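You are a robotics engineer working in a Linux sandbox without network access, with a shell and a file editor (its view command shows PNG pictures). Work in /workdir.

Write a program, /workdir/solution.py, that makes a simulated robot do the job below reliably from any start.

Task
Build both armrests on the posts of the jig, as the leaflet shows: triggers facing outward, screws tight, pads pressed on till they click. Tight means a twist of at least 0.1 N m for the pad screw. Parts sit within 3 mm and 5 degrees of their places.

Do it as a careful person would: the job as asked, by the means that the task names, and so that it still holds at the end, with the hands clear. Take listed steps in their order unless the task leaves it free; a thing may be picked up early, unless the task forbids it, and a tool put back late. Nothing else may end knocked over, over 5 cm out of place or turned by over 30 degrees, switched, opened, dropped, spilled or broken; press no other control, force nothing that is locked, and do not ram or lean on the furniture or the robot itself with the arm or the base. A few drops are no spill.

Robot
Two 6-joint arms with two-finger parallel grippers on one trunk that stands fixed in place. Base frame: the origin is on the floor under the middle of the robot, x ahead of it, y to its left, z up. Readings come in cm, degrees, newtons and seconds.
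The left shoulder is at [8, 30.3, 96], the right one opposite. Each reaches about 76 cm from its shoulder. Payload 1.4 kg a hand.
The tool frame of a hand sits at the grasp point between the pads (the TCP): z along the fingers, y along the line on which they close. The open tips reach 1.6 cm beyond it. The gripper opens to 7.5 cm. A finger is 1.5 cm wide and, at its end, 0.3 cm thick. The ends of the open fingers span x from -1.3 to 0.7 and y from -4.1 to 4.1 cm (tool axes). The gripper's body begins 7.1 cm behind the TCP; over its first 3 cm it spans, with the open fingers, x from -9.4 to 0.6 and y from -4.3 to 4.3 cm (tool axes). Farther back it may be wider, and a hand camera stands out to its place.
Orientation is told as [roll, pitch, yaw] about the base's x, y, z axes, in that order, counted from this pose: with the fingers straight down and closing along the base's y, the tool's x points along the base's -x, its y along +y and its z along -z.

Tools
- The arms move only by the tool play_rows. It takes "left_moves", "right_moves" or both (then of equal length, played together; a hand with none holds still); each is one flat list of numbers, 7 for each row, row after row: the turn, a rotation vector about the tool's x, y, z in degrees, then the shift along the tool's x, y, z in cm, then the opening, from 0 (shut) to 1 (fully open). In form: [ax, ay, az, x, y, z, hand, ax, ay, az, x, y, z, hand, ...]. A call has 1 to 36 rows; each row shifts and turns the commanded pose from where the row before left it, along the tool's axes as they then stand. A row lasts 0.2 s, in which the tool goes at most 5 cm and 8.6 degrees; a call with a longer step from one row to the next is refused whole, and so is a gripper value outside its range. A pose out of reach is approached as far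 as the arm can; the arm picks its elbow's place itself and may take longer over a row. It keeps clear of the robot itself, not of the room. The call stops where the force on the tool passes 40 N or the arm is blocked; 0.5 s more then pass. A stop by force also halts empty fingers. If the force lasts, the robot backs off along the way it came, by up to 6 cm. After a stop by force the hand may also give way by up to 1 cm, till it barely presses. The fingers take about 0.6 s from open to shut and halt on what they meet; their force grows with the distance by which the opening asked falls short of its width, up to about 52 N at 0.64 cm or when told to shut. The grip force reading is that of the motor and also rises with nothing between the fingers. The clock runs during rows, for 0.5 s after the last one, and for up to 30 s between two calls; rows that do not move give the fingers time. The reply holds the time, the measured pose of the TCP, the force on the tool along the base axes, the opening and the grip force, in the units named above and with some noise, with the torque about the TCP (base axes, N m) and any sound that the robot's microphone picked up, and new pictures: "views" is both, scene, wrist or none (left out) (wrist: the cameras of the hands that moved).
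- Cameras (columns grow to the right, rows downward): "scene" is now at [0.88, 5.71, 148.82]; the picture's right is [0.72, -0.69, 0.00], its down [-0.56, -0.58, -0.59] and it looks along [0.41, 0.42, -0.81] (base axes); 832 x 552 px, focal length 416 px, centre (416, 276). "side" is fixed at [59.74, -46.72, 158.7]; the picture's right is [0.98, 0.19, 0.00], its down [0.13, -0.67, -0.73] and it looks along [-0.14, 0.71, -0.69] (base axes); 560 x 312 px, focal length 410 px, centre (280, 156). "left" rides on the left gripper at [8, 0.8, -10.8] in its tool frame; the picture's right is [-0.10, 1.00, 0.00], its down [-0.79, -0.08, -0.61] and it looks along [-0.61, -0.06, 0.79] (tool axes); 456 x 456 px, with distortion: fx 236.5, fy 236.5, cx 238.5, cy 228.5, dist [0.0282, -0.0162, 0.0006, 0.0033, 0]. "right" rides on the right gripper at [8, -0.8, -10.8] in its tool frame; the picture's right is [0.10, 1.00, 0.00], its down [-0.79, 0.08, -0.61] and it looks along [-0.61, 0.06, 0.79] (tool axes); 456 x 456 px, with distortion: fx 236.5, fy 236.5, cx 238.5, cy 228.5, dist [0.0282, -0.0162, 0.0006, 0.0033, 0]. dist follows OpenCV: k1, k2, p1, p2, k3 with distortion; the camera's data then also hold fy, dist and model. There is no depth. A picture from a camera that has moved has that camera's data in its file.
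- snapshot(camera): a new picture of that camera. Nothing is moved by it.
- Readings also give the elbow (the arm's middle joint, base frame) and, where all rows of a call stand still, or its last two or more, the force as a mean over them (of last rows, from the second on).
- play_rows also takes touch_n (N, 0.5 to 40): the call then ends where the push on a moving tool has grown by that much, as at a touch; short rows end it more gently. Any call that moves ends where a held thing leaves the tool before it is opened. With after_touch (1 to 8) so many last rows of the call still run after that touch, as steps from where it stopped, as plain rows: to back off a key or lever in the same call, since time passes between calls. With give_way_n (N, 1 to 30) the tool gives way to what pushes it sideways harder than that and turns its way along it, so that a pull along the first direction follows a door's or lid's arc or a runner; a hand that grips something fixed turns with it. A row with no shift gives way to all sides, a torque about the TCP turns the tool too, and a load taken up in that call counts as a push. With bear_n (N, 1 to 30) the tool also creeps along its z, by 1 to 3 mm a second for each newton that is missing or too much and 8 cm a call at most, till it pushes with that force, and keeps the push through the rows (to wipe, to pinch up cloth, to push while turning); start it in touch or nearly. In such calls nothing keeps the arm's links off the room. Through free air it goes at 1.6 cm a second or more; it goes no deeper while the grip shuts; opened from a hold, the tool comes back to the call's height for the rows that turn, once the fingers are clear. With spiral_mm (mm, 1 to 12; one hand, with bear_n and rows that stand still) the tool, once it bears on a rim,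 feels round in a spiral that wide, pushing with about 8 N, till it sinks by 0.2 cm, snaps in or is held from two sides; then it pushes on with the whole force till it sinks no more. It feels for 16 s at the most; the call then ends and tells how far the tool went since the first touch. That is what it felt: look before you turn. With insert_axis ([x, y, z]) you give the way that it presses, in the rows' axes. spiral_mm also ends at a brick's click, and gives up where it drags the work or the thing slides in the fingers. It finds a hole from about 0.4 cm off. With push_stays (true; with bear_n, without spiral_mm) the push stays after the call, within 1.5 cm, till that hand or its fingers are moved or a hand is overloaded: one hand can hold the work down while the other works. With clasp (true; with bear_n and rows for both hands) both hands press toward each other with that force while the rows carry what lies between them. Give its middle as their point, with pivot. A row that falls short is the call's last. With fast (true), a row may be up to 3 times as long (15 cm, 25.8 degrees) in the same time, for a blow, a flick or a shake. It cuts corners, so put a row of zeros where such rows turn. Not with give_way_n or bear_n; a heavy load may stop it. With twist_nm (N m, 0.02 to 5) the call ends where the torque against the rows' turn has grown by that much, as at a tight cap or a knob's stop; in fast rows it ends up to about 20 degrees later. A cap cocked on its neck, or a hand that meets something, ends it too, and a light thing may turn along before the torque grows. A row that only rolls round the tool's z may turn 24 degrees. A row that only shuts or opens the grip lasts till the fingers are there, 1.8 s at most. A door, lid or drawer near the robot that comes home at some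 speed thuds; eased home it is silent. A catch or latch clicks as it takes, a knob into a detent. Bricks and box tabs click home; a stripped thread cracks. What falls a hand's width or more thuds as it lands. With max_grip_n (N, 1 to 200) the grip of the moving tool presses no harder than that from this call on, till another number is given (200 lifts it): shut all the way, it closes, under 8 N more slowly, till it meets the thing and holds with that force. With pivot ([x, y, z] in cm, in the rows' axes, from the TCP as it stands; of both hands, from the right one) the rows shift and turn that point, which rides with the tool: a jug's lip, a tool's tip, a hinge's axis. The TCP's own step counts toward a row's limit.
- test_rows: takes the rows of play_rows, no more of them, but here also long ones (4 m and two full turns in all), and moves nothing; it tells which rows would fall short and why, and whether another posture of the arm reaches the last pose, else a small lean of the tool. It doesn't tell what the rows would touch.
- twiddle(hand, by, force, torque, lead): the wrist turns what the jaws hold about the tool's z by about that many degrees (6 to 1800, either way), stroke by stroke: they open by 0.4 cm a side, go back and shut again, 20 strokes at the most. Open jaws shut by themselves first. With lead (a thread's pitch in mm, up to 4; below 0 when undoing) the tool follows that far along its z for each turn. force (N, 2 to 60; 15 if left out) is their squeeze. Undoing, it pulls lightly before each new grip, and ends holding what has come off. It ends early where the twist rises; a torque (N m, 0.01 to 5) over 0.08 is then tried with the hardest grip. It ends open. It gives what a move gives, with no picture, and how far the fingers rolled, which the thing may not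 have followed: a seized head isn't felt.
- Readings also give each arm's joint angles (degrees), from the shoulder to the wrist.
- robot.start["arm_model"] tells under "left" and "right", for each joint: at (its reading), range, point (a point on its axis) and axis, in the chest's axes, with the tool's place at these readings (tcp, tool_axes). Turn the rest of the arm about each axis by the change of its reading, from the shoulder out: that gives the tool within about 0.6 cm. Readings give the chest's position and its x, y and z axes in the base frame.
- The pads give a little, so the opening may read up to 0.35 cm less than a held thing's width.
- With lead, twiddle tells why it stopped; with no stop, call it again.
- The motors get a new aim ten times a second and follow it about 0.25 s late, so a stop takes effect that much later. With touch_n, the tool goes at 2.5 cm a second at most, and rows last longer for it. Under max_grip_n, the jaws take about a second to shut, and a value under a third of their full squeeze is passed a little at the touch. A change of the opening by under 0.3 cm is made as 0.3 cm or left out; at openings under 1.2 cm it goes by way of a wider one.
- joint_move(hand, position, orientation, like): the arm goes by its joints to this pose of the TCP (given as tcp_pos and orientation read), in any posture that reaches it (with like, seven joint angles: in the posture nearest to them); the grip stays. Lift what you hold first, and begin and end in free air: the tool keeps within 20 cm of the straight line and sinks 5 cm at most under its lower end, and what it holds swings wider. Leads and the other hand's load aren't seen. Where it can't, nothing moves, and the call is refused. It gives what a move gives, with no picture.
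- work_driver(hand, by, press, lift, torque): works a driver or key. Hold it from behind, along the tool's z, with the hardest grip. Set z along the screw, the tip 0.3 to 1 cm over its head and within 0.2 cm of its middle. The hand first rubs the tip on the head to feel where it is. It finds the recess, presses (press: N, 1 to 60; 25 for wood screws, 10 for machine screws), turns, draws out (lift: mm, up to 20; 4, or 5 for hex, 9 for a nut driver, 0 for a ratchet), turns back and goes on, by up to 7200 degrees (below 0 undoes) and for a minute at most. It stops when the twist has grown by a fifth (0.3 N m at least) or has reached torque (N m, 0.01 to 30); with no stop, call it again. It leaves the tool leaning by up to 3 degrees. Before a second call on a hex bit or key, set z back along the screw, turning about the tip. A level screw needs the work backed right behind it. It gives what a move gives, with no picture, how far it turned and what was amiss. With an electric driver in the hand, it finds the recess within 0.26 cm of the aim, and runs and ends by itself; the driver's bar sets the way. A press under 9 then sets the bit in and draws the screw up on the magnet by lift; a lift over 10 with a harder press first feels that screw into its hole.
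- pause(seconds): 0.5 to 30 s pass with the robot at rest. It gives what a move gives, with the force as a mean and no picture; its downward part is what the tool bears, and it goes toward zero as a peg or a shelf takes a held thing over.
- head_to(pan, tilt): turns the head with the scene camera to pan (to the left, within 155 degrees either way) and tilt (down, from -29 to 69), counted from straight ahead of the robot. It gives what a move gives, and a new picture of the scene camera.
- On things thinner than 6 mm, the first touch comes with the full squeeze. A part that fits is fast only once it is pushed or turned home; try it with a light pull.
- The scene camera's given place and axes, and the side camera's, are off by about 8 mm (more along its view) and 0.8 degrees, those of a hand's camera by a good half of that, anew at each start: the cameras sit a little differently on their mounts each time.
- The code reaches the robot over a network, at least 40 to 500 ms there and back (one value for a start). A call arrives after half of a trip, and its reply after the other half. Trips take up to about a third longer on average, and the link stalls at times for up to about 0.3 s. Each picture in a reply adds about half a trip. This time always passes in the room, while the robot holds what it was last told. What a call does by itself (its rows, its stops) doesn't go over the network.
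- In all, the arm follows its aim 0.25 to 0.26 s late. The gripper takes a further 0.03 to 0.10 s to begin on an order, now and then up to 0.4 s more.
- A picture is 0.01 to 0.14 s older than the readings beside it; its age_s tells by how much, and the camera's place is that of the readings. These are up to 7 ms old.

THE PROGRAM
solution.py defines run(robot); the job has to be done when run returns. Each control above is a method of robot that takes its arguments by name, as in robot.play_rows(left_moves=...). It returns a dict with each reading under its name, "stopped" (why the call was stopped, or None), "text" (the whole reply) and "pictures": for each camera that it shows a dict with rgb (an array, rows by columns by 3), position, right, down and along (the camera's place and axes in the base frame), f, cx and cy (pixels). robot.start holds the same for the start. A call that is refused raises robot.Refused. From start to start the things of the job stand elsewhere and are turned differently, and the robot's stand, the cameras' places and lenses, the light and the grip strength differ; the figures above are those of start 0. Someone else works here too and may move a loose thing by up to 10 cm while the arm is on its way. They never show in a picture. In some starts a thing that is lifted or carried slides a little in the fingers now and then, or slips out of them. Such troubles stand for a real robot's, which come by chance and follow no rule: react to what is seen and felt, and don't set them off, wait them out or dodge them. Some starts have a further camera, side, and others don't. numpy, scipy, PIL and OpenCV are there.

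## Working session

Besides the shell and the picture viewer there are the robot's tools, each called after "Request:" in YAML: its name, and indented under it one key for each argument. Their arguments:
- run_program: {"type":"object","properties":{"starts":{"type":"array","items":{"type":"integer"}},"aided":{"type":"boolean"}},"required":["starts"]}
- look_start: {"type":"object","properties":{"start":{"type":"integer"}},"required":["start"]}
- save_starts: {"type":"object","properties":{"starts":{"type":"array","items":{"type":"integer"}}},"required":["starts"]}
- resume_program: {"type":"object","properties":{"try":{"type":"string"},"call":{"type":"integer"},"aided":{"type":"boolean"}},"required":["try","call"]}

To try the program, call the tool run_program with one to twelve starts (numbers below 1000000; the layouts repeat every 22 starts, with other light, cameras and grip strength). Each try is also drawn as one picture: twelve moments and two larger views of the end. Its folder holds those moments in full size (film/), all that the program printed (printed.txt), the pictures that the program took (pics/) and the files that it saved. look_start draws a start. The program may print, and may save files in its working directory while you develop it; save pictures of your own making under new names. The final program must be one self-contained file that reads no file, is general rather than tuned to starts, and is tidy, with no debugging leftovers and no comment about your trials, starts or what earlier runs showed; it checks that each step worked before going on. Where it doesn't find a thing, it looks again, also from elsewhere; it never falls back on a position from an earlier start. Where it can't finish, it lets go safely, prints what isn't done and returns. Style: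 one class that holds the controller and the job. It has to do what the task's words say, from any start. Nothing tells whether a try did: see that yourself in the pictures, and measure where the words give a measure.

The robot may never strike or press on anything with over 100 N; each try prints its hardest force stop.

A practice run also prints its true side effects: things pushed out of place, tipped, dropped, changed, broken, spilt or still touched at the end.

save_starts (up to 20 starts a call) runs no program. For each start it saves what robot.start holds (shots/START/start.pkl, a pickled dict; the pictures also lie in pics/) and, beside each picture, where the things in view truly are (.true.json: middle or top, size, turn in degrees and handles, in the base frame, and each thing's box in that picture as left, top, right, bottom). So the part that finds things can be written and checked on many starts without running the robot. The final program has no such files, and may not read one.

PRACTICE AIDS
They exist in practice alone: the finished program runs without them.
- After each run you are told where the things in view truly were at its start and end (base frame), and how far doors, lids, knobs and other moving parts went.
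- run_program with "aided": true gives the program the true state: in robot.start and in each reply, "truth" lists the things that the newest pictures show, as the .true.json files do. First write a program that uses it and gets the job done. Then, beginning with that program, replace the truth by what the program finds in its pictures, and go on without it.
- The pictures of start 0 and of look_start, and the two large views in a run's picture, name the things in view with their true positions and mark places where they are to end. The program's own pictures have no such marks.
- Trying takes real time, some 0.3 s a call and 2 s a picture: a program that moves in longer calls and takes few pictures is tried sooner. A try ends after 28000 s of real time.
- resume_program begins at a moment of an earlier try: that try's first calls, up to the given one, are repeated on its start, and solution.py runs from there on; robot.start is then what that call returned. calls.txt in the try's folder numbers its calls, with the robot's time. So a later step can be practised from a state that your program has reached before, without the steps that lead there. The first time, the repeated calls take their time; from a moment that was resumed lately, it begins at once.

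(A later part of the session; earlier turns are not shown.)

```bash
cd /workdir; for s in 121 125; do grep -h 'TIGHT\|heard\| run True' runs/091_start$s/notes.txt | cut -c1-70 | tr '\n' '|'; grep ' truth ' runs/091_start$s/notes.txt | grep -o 'scr([^)]*)' | tail -4 | tr '\n' ' '; echo; done; grep -v 'settle\|slid\|probe \|measured\|truth\|SLOW\|hover' runs/091_start117/notes.txt | awk '$1<200' | cut -c1-190 | tail -42
```

```text
610 !! stopped None ['heard: click']|614 run True [-0.00 -0.00 -0.11] [0.04, -0.08, 0.0]|615 TIGHT 1 -3.60|639 !! stopped None ['heard: click']|644 run True [0.00 -0.10 -0.19] [-0.01, -0.07, -0.02]|645 TIGHT 1 3.60|676 !! stopped None ['heard: click']|680 run True [0.01 -0.09 -0.07] [-0.05, -0.01, -0.03]|681 TIGHT -1 3.60|707 !! stopped None ['heard: click']|712 run True [0.00 0.00 -0.18] [0.01, -0.1, -0.04]|713 TIGHT -1 -3.60|768 !! stopped None ['heard: snap']|809 !! stopped None ['heard: snap']|scr(52.0 3.9 85.7 y-21 t0) scr(59.2 -10.0 85.7 y27 t0) scr(59.2 3.9 85.7 y-52 t0) scr(52.0 -10.0 85.7 y-68 t0) 
856 !! stopped None ['heard: click']|860 run True [0.01 0.08 -0.09] [-0.04, -0.04, 0.02]|861 TIGHT 1 -3.60|883 !! stopped None ['heard: click']|888 run True [0.06 -0.08 -0.14] [-0.03, -0.02, -0.02]|889 TIGHT 1 3.60|909 !! stopped None ['heard: click']|913 run True [0.12 0.12 -0.17] [0.01, 0.03, -0.03]|914 TIGHT -1 3.60|936 !! stopped None ['heard: click']|940 run True [0.02 0.06 -0.11] [-0.03, 0.04, -0.02]|941 TIGHT -1 -3.60|1005 !! stopped None ['heard: snap']|1047 !! stopped None ['heard: snap']|scr(52.0 4.0 85.7 y-66 t0) scr(52.0 -10.0 85.7 y75 t0) scr(59.2 4.0 85.7 y79 t0) scr(59.2 -10.0 85.7 y-41 t0) 
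83 stock [52 -6.84] [('pad', 53, 37, 0.75), ('pad', 57, -44, 0.34), ('col', 47, 12, 0.59), ('col', 51, -23, 0.66), ('pla', 57, 21, 0.79), ('pla', 55, -32, 0.83), ('tri', 35, 3, 0.7), ('tri',
84 stock [37 4.65] [('col', 47, 12, 0.4), ('tri', 35, 3, 0.78), ('scr', 30, 12, 0.62)]
86 stock [68 -49] []
88 stock [47 2.06] [('col', 47, 12, 0.33), ('spr', 47, 2, 0.74)]
89 stock [57 21] [('pla', 57, 20, 0.79), ('spr', 57, 12, 0.59)]
89 clutter 0.23 -1.60 True
91 stock [55 -32] [('pla', 56, -32, 0.77)]
91 clutter 0.05 -1.50 True
91 CHECKPOINT 0091 t=430 real=403
91 GATHER screw [70 -11] inf
92 stock [69 -11] [('scr', 70, -11, 0.67)]
92 MOVE screw [70 -11] right 10.32 None True [19 78 37 29 107 22] [58 62 69 10 98 11]
93 pre-grasp [0.92 0.88] [0.49 0.04 0.01] [0.07 -0.01 0.04 0.00 0.03 0.02]
97 gripped [0.08 -0.04 0.00 0.13 0.61 -0.14] 0.31 31.60
110 CHECKPOINT 0110 t=492 real=463
111 stock [51 -23] [('col', 50, -23, 0.66)]
111 MOVE column [50 -23] right 0.40 (-1, 'column') False [7.75 26 112 19 90 1.21] [18 41 78 38 97 17]
112 pre-grasp [0.91] [0.12 0.11 0.00] [0.01 -0.01 0.01 -0.07 -0.15 0.03]
117 gripped [-0.06 -0.05 0.01 0.02 -0.17 -0.05] 3.74 50.10
130 probed [-0.03 -0.04 5.52] [0.00 0.00]
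136 down [0.00 -0.03 -0.07]
140 inspected [184 0.89 181 0.80] [-0.01 0.04 -0.04 -0.04 0.00 -0.26] [0.90]
140 INSERTED column 0.84 [0.04 -0.04]
140 CHECKPOINT 0140 t=564 real=536
142 stock [47 12] [('col', 47, 12, 0.33)]
142 MOVE column [47 12] left 1.35 (1, 'column') False [29 20 130 -14 98 9.59] [39 46 76 21 115 30]
143 pre-grasp [0.89] [-0.01 -0.15 -0.00] [-0.01 0.01 -0.01 0.16 -0.09 -0.16]
148 gripped [-0.04 -0.02 0.01 -0.03 -0.34 -0.11] 3.74 50.30
161 probed [0.05 -0.03 5.75] [0.00 0.00]
167 down [-0.01 0.06 -0.03]
171 inspected [189 0.85 134 0.81] [-0.03 -0.03 -0.02 0.20 -0.23 0.13] [0.84 0.84]
171 INSERTED column 0.83 [0.03 -0.02]
171 CHECKPOINT 0171 t=646 real=608
174 stock [31 -31] [('tri', 31, -31, 0.72)]
174 MOVE trigger [31 -31] right 5.26 None False [-13 43 110 51 83 14] [2.09 55 87 63 88 2.90]
175 pre-grasp [0.90] [0.07 -0.03 0.01] [-0.04 0.00 0.10 0.03 0.14 0.01]
179 gripped [-0.02 -0.02 0.06 0.12 -0.05 -0.12] 4.82 29.20
188 CHECKPOINT 0188 t=697 real=649
190 stock [35 3.50] [('tri', 35, 3, 0.76), ('scr', 31, 12, 0.61), ('spr', 47, 2, 0.74)]
190 MOVE trigger [35 3.44] right 2.35 (-1, 'trigger') False [53 40 102 24 109 54] [16 44 70 43 96 15]
193 pre-grasp [0.90] [-0.13 -0.15 0.01] [0.03 0.01 0.09 -0.00 -0.01 -0.00]
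199 gripped [-0.01 -0.05 -0.02 0.47 0.53 -0.23] 4.82 27.90
```

```bash
cd /workdir; sed -n '/^def recognise/,/^def [a-z_]*(/p' src/b4_detect.py; grep -n -A9 "'column'" src/b2_models.py | cut -c1-190 | head -40; grep -n -A12 "'trigger'" src/b2_models.py | cut -c1-190 | head -14; cat > t100.py <<'E'
from sp import *
run='091_start117';L=readlog(run);I=[]
for n in (84,88,142,143,161,171):
    while not L[n][2].get('pictures'): n-=1
    D=at(run,n+0,L);t=min([t for t in D.things if t.kind=='column'],key=lambda t:norm(t.pose[:2,3]-[47,12]))
    for h in L[n][2]['pictures']:
        v=D.views(D.arms[h])[0];c=apply(t.pose,[0,0,6]) if n<150 else [57,1,83];I.append(overlay(v,[t],box=around(v,c,100),sc=2,gam=.55));print(n,h,yaw_of(t.pose))
from vis0 import tile
tile(I,3)
E
python3 t100.py
```

```text
def recognise(view, kind, pose, known):
    """Fit a part's outline from a rough pose; returns the pose, and the share of the outline that lies on edges."""
    part = resting(kind, turned_right(view, kind, pose), turn=20 if kind == 'screw' else 6)
    seen, share = fit([(view, part)], known + [part], (3, 3, 2, 2) if kind in SHINY else (6, 5, 4, 3, 2, 2), 3)[0]
    return turned_right(view, kind, world(part)), share * (seen > 10)


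def in_view(view, points, others, margin=0.5):
65:    'column': column_pieces(),
66-    'trigger': slab(-2.43, -0.28, -1.19, 1.19, 0, 1.45) + [
67-        piece(prism(-0.28, 0.92, -0.68, 0.68, 0, 1.45)), piece(prism(0.92, 2.43, -1.18, 1.18, 0, 1.45, 0.25, 0.25)),
68-        piece(disc(-1.35, 0, 1.45, 0.65))],
69-    'spring': [piece(rod(0, 0, 0, 1.82, 0.59))],
70-    'plate': [piece(prism(-1.98, 1.98, -7, 7, 0, 0.2)), piece(prism(-1.98, -1.78, -7, 7, 0, 1.08)), piece(prism(1.78, 1.98, -7, 7, 0, 1.08)),
71-              piece(disc(0, 0, 0.2, 0.72)), piece(disc(0, 3.6, 0.2, 0.41)), piece(disc(0, -3.6, 0.2, 0.41))],
72-    'screw': [piece(rod(0, 0, 0, 0.32, 0.47), disc(0, 0, 0.44, 0.2), outline='rim'),
73-              piece(rod(0, 0, -1.25, 0, 0.245), disc(0, 0, -1.4, 0.13), outline='rim')],
74-    'pad': [piece(PAD_TOP[PAD_TOP[:, 2] > 1], prism(-2.77, 2.77, -10.01, 10.01, 0, 0, 1.79))],
66:    'trigger': slab(-2.43, -0.28, -1.19, 1.19, 0, 1.45) + [
67-        piece(prism(-0.28, 0.92, -0.68, 0.68, 0, 1.45)), piece(prism(0.92, 2.43, -1.18, 1.18, 0, 1.45, 0.25, 0.25)),
68-        piece(disc(-1.35, 0, 1.45, 0.65))],
69-    'spring': [piece(rod(0, 0, 0, 1.82, 0.59))],
70-    'plate': [piece(prism(-1.98, 1.98, -7, 7, 0, 0.2)), piece(prism(-1.98, -1.78, -7, 7, 0, 1.08)), piece(prism(1.78, 1.98, -7, 7, 0, 1.08)),
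71-              piece(disc(0, 0, 0.2, 0.72)), piece(disc(0, 3.6, 0.2, 0.41)), piece(disc(0, -3.6, 0.2, 0.41))],
72-    'screw': [piece(rod(0, 0, 0, 0.32, 0.47), disc(0, 0, 0.44, 0.2), outline='rim'),
73-              piece(rod(0, 0, -1.25, 0, 0.245), disc(0, 0, -1.4, 0.13), outline='rim')],
74-    'pad': [piece(PAD_TOP[PAD_TOP[:, 2] > 1], prism(-2.77, 2.77, -10.01, 10.01, 0, 0, 1.79))],
75-    'driver': [piece(prism(-2.1, 2.1, -2.09, 2.09, 11.4, 22, 0.59, 0.56)), piece(rod(0, 0, 8.77, 9.58, 0.68, 1.45), disc(0, 0, 11.4, 1.45)),
76-               piece(rod(0, 0, 0.89, 8.8, 0.32), disc(0, 0, 0.04, 0.07)),
77-               piece(prism(-2.91, -1.2, -0.38, 0.38, 9.99, 10.85)), piece(prism(1.2, 2.08, -0.38, 0.38, 9.99, 10.85))],
78-    'holder': slab(-3.24, 3.7, -13.71, 5.22, 0, 7.04) + [piece(disc(0, 0, 7.04, 0.37)), piece(rod(0, -8.5, 7.5, 19.6, 1.5), outline=False)],
84 left -105.17795297695734
88 left -105.17795297695734
142 left 74.90915003450932
143 left 74.90915003450932
160 right 74.90915003450932
171 right 74.90915003450932
```

View /workdir/v/a.png

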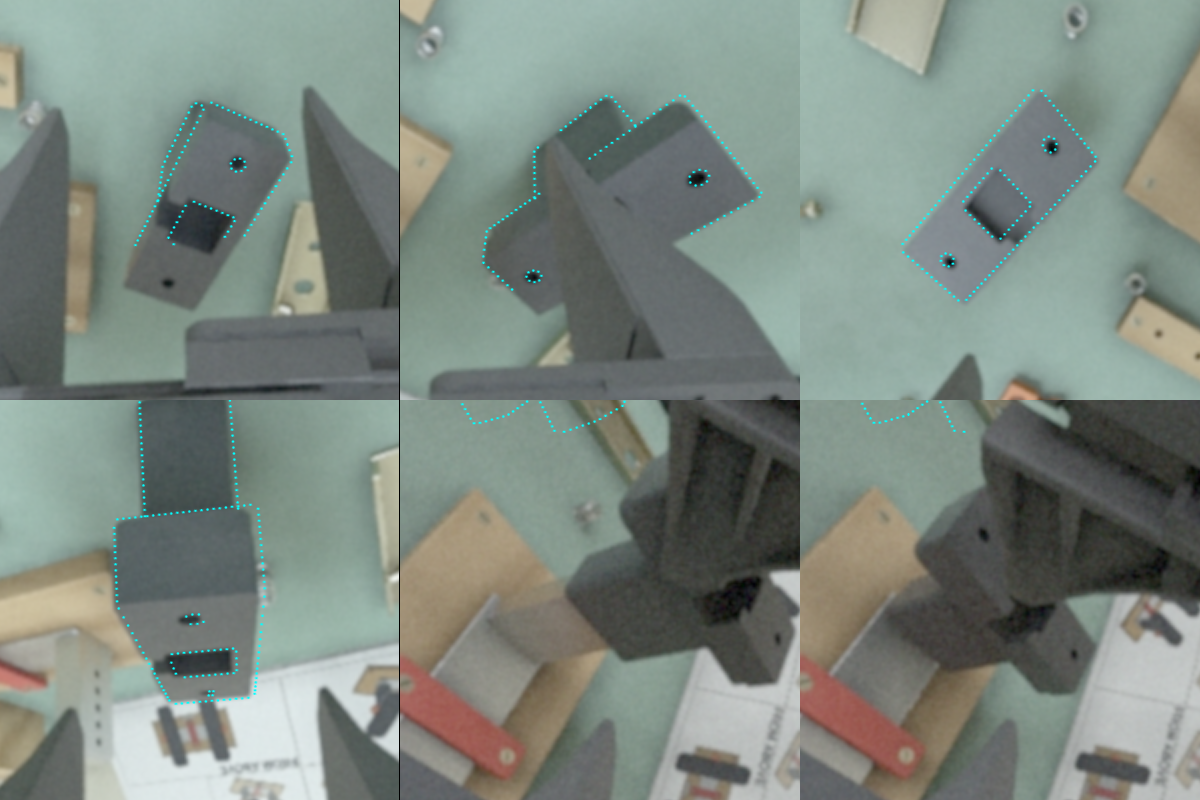

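```bash
cd /workdir; sed -n '/^def brightness/,/^def recognise/p' src/b4_detect.py; grep -n 'turned_right' src/*.py; sed -n '/^def column_pieces/,/^$/p' src/b2_models.py; grep -n 'def body' -A8 src/b*.py src/a*.py | head -14
```

```text
def brightness(view, pose, points):
    uv = project(view, apply(pose, points)).astype(np.float32)
    return cv2.remap(view.colour[..., 2], uv[None], None, cv2.INTER_LINEAR, borderMode=cv2.BORDER_REPLICATE)[0]


def turned_right(view, kind, pose):
    """Of a pose and its half turn, the one in which a column's slot or a trigger's cup lies where the picture has it."""
    def evidence(option):
        if kind == 'column':
            gap, wall = ([[x, y, 8.4] for x in (1.35, 1.5, 1.65) for y in ys] for ys in (np.linspace(-0.5, 0.5, 5), (-2, -1.6, 1.6, 2)))
        else:
            gap, wall = disc(-1.35, 0, 1.45, 0.35), disc(-1.35, 0, 1.45, 0.9)
        return abs(brightness(view, option, gap) - np.median(brightness(view, option, wall))).mean()

    return max(pose, pose @ rot(Z, 180), key=evidence) if kind in ('column', 'trigger') else pose


def recognise(view, kind, pose, known):
src/b4_detect.py:115:def turned_right(view, kind, pose):
src/b4_detect.py:129:    part = resting(kind, turned_right(view, kind, pose), turn=20 if kind == 'screw' else 6)
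src/b4_detect.py:131:    return turned_right(view, kind, world(part)), share * (seen > 10)
def column_pieces():
    walls = [(-1.89, 1.89, 1.22, 4.79, 6, 8.4), (1.13, 1.89, 0.74, 1.3, 6, 8.4), (-1.89, -1.13, -0.1, 1.3, 6, 8.4), (-1.89, 1.89, -0.1, 1.3, 6, 6.8)]
    return ([piece(prism(-1.5, 1.5, -2.39, 2.39, 0, 6, 0.2)), piece(prism(-1.89, 1.89, -4.79, 4.79, 6, 8.4), solid=False),
             piece(prism(-1.13, 1.13, -1.22, 1.22, 8.4, 8.4)), piece(disc(0, 3.6, 8.4, 0.31)), piece(disc(0, -3.6, 8.4, 0.31))]
            + [piece(prism(*wall) * [1, side, 1], outline=False) for wall in walls for side in (1, -1)])

src/b3_vision.py:4:def body(kind, pose, parent=None, sigma=None):
src/b3_vision.py-5-    """Something with a pose, given in its parent's frame; sigma says how far a fit may shift and turn it."""
src/b3_vision.py-6-    return Record(kind=kind, pose=pose, usual=pose, parent=parent, sigma=sigma, step=np.zeros(6), loose=False, sure=False, tries=0)
src/b3_vision.py-7-
src/b3_vision.py-8-
src/b3_vision.py-9-def world(item):
src/b3_vision.py-10-    pose = item.pose @ from_step(item.step) if item.step.any() else item.pose
src/b3_vision.py-11-    return pose if item.parent is None else world(item.parent) @ pose
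src/b3_vision.py-12-
```

```bash
cd /workdir && wc -l src/*.py && cat src/b4_detect.py
```

```text
   219 src/a_geo.py
   248 src/b1_shapes.py
    89 src/b2_models.py
   274 src/b3_vision.py
   188 src/b4_detect.py
   406 src/c_motion.py
   375 src/d_look.py
   166 src/e_plan.py
   639 src/f_job.py
   172 src/g_main.py
  2776 total


# ---------------------------------------------------------------- finding loose parts

# Colour against the mat, its spread, and the cell size (cm) at which a part is searched for.
LOOKS = {
    'pad': ([0.16, 0.13, -1.15], [0.05, 0.06, 0.4], 0.5),
    'column': ([0.16, 0.13, -0.95], [0.05, 0.06, 0.5], 0.4),
    'plate': ([0.21, -0.1, 0.05], [0.045, 0.08, 0.55], 0.3),
    'trigger': ([0.72, -0.43, -0.5], [0.17, 0.22, 0.6], 0.2),
    'screw': ([0.21, -0.14, -0.2], [0.06, 0.07, 0.7], 0.1),
    'spring': ([0.15, 0.06, -0.3], [0.05, 0.06, 0.9], 0.1),
}
YELLOW = -0.5


def likeness(colour, kind):
    """How much of each colour is that of a part; small parts are seen blended with the mat."""
    mean, spread = np.float32(LOOKS[kind][:2])
    share = np.clip(colour[..., :1] / mean[0], 0, 1) if kind in SHINY else np.float32([1])
    return share[..., 0] / (1 + (((colour - share * mean) / spread) ** 2).sum(-1) ** 2 / 25)


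def silhouettes(view, items, margin):
    mask = np.zeros(view.rgb.shape[:2], np.uint8)
    for item in items:
        local = inv(world(view.camera)) @ world(item)
        for part in MODELS[item.kind]:
            corners = apply(local, part.points)
            if corners[:, 2].min() > 1:
                cv2.fillConvexPoly(mask, cv2.convexHull(pixels(view, corners).round().astype(np.int32)), 1)
    return cv2.dilate(mask, np.ones((2 * margin + 1,) * 2))


def stencil(kind, pose, eye, middle, cell, half):
    """Weights that favour a part's silhouette, as the eye sees it on a level plane, and those of a band round it."""
    mask = np.zeros((2 * half + 1,) * 2, np.uint8)
    for part in MODELS[kind]:
        rays = apply(pose, part.points) - eye
        corners = (eye + rays * (middle[2] - eye[2]) / np.minimum(rays[:, 2:], -1) - middle)[:, :2] / cell + half
        cv2.fillConvexPoly(mask, cv2.convexHull((16 * corners).round().astype(np.int32)), 1, shift=4)
    band = cv2.dilate(mask, cv2.getStructuringElement(cv2.MORPH_ELLIPSE, (9, 9))) - cv2.dilate(mask, np.ones((3, 3)))
    return np.float32(mask / mask.sum()), np.float32(band / max(band.sum(), 1))


def detect(view, kind, known, centre, reach, count, rests):
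    """The likeliest poses of a kind of part on the table near a place, in one of some rests, as (score, pose), best first."""
    cell, eye = LOOKS[kind][2], world(view.camera)[:3, 3]
    corners = np.vstack([part.points for part in MODELS[kind]])
    size = np.ptp(corners, axis=0)
    height = TABLE + (0.4 if kind == 'screw' else size[2] / 2)
    half = int(0.75 * size.max() / cell) + 6
    steps = np.arange(-int(reach / cell) - 2 * half, int(reach / cell) + 2 * half + 1) * cell
    spots = np.dstack([*np.meshgrid(centre[0] + steps, centre[1] + steps), np.full((len(steps),) * 2, height)])
    uv = project(view, spots.reshape(-1, 3)).reshape(len(steps), -1, 2).astype(np.float32)
    covered = silhouettes(view, known + view.robot_parts, 2) > 0
    alike = likeness(view.colour, kind)
    busy = np.maximum(alike, (0.9 if kind in SHINY else 0.5) * np.clip(view.colour[..., 0] / 0.15, 0, 1))
    busy *= np.clip((view.colour[..., 1] - YELLOW) / 0.2, 0, 1) if kind in SHINY else 1
    alike, busy = (cv2.remap(np.float32(np.where(covered, 0.15, layer)), uv, None, cv2.INTER_LINEAR, borderValue=0.15)
                   for layer in (alike, busy))
    width = np.sqrt(size.min() * size.max()) / cell
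    blobs = cv2.GaussianBlur(alike, (0, 0), 0.3 * width) - cv2.GaussianBlur(busy, (0, 0), 0.9 * width)
    blobs[norm(spots[..., :2] - centre[:2]) > reach] = 0

    def match(at, rest, yaw, slack):
        window = tuple(slice(k - half - slack, k + half + slack + 1) for k in at)
        inside, band = stencil(kind, flat(*spots[at][:2], yaw) @ rest, eye, spots[at], cell, half)
        scores = cv2.matchTemplate(alike[window], inside, cv2.TM_CCORR) - cv2.matchTemplate(busy[window], band, cv2.TM_CCORR)
        _, score, _, place = cv2.minMaxLoc(scores)
        return score, (at[0] + place[1] - slack, at[1] + place[0] - slack), rest, yaw

    found = []
    for _ in range(count):
        seed = np.unravel_index(blobs.argmax(), blobs.shape)
        if blobs[seed] < 0.06:
            break
        best = max((match(seed, rest, yaw, half // 2) for rest, period in rests for yaw in range(0, period, 12)), key=first)
        for turn in (6, 3, 2):
            best = max((match(best[1], best[2], best[3] + k * turn, half // 6) for k in (-2, -1, 0, 1, 2)), key=first)
        found.append((best[0], flat(*spots[best[1]][:2], best[3]) @ best[2]))
        blobs[norm(spots - spots[seed]) < 0.6 * size.min() + 0.3] = 0
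        blobs[(abs(apply(inv(found[-1][1]), spots)[..., :2]) < size[:2] / 2 + 0.2 * size.max() + 0.4).all(-1)
              & (norm(spots[..., :2] - found[-1][1][:2, 3]) < size.max())] = 0
    found.sort(key=first, reverse=True)
    return [(score, pose) for k, (score, pose) in enumerate(found)
            if all(norm(pose[:2, 3] - better[:2, 3]) > 0.8 * size.min() + 0.3 for _, better in found[:k])]


def same_place(one, other, small=1.0):
    """Whether two sightings of a kind of part are of the same one; small parts count as two if they are farther apart than small."""
    return norm(top_of(one)[:2] - top_of(other)[:2]) < (small if one.kind in SHINY else 2.3 if one.kind == 'trigger' else 3.8)


def loosened(kind, pose, sigma, pivot=None, parent=None):
    """A body that a fit may shift and turn about a pivot."""
    pivot = pose if pivot is None else pivot
    return body(kind, inv(pivot) @ pose, body('block', pivot, parent, sigma))


def resting(kind, pose, spread=0.6, turn=6):
    """A body that may slide and turn on the table; a fallen column may also lean on something."""
    leaning = kind == 'column' and pose[2, 2] < 0.7
    pivot = apply(pose, PARTS[kind].middle) if leaning else pose[:3, 3]
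    part = loosened(kind, pose, [spread, spread, *((0.5, 5, 5) if leaning else (0.04, 0.15, 0.15)), turn], shift(*pivot))
    part.loose = True
    return part


def brightness(view, pose, points):
    uv = project(view, apply(pose, points)).astype(np.float32)
    return cv2.remap(view.colour[..., 2], uv[None], None, cv2.INTER_LINEAR, borderMode=cv2.BORDER_REPLICATE)[0]


def turned_right(view, kind, pose):
    """Of a pose and its half turn, the one in which a column's slot or a trigger's cup lies where the picture has it."""
    def evidence(option):
        if kind == 'column':
            gap, wall = ([[x, y, 8.4] for x in (1.35, 1.5, 1.65) for y in ys] for ys in (np.linspace(-0.5, 0.5, 5), (-2, -1.6, 1.6, 2)))
        else:
            gap, wall = disc(-1.35, 0, 1.45, 0.35), disc(-1.35, 0, 1.45, 0.9)
        return abs(brightness(view, option, gap) - np.median(brightness(view, option, wall))).mean()

    return max(pose, pose @ rot(Z, 180), key=evidence) if kind in ('column', 'trigger') else pose


def recognise(view, kind, pose, known):
    """Fit a part's outline from a rough pose; returns the pose, and the share of the outline that lies on edges."""
    part = resting(kind, turned_right(view, kind, pose), turn=20 if kind == 'screw' else 6)
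    seen, share = fit([(view, part)], known + [part], (3, 3, 2, 2) if kind in SHINY else (6, 5, 4, 3, 2, 2), 3)[0]
    return turned_right(view, kind, world(part)), share * (seen > 10)


def in_view(view, points, others, margin=0.5):
    uv = project(view, points)
    inside = (uv > 30).all(1) & (uv < np.array(view.rgb.shape[1::-1]) - 30).all(1)
    return inside & ~hidden(points, world(view.camera)[:3, 3], [(item, margin) for item in others + view.robot_parts])


def plate_floor(view, plate, others):
    """A grid of places (x + iy) on the floor of a plate, how bright they are, and which of them the view shows."""
    x, y = np.meshgrid(np.arange(-2.2, 2.25, 0.1), np.arange(-6.8, 6.85, 0.1))
    floor = np.c_[x.ravel(), y.ravel(), np.full(x.size, 0.2)]
    shown = in_view(view, apply(plate.pose, floor), others, 0.3).reshape(x.shape)
    return x + 1j * y, brightness(view, plate.pose, floor).reshape(x.shape), shown & (abs(x) < 1.65)


def clutter(view, plate, others):
    """How strongly something stands out against the floor of a loose plate, and where along the plate that is."""
    spots, grey, plain = plate_floor(view, plate, others)
    plain &= (abs(spots) > 0.97) & (abs(spots - 3.6j) > 0.66) & (abs(spots + 3.6j) > 0.66)
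    odd = plain * np.minimum(abs(grey - median_filter(grey, (55, 1), mode='mirror')), 0.5)
    odd = cv2.GaussianBlur(odd, (0, 0), 3.5, borderType=cv2.BORDER_CONSTANT)
    return odd.max(), spots.flat[odd.argmax()].imag


def stray_screw(view, plate, hole):
    """How strongly a screw shows that has toppled out of a hole of a mounted plate, its pose, and whether the hole is empty."""
    spots, grey, plain = plate_floor(view, plate, [])
    eye = apply(inv(plate.pose), world(view.camera)[:3, 3])
    # Where the rays pass the heights of a lying screw's head, of a standing one's, and of the flanges.
    lying, standing, rim = (spots + (complex(*eye[:2]) - spots) * height / eye[2] for height in (0.65, 0.88, 1.1))
    beside = abs(spots - 1j * hole)
    empty = np.percentile(grey[beside < 0.3], 70) < np.median(grey[abs(beside - 0.95) < 0.25]) - 0.85
    plain &= (abs(spots.real) < 1.55) & (abs(rim.real) < 1.55) & (abs(spots.imag) < 6.6) & (abs(spots) > 1.15)
    for place in (3.6j, -3.6j):
        plain &= (abs(spots - place) > 0.9) & (abs(standing - place) > 1)
    detail = grey - cv2.GaussianBlur(grey, (0, 0), 1.5)
    detail = plain * np.minimum(abs(detail - np.median(detail, axis=0)), 0.2)
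    head = np.float32(np.hypot(*np.ogrid[-5:6, -5:6]) < 5)
    strength = cv2.filter2D(detail, -1, head) / (cv2.filter2D(np.float32(plain), -1, head) + 15) * (empty | (abs(lying - 1j * hole) < 1.6))
    place = lying.flat[strength.argmax()]
    middle, back = (np.average(lying, weights=detail * (abs(lying - place) < 1.8) + 1e-9), 0.4) if empty else (1j * hole, 1.1)
    pose = plate.pose @ flat(middle.real, middle.imag, np.angle(place - middle, deg=True), 0.32) @ shift(x=back) @ SCREW_LYING
    return strength.max(), pose, empty


def patches(view, mask, least, height):
    """For each patch of at least so many pixels in a mask, where its rays meet a level plane."""
    _, labels, stats, _ = cv2.connectedComponentsWithStats(mask.astype(np.uint8))
    return [on_plane(view, np.argwhere(labels == k)[:, ::-1], height) for k in np.nonzero(stats[1:, 4] >= least)[0] + 1]


def zone(pose, *boxes):
    """Room that the arms keep out of."""
    item = body('block', pose)
    item.boxes = boxes
    return item
```

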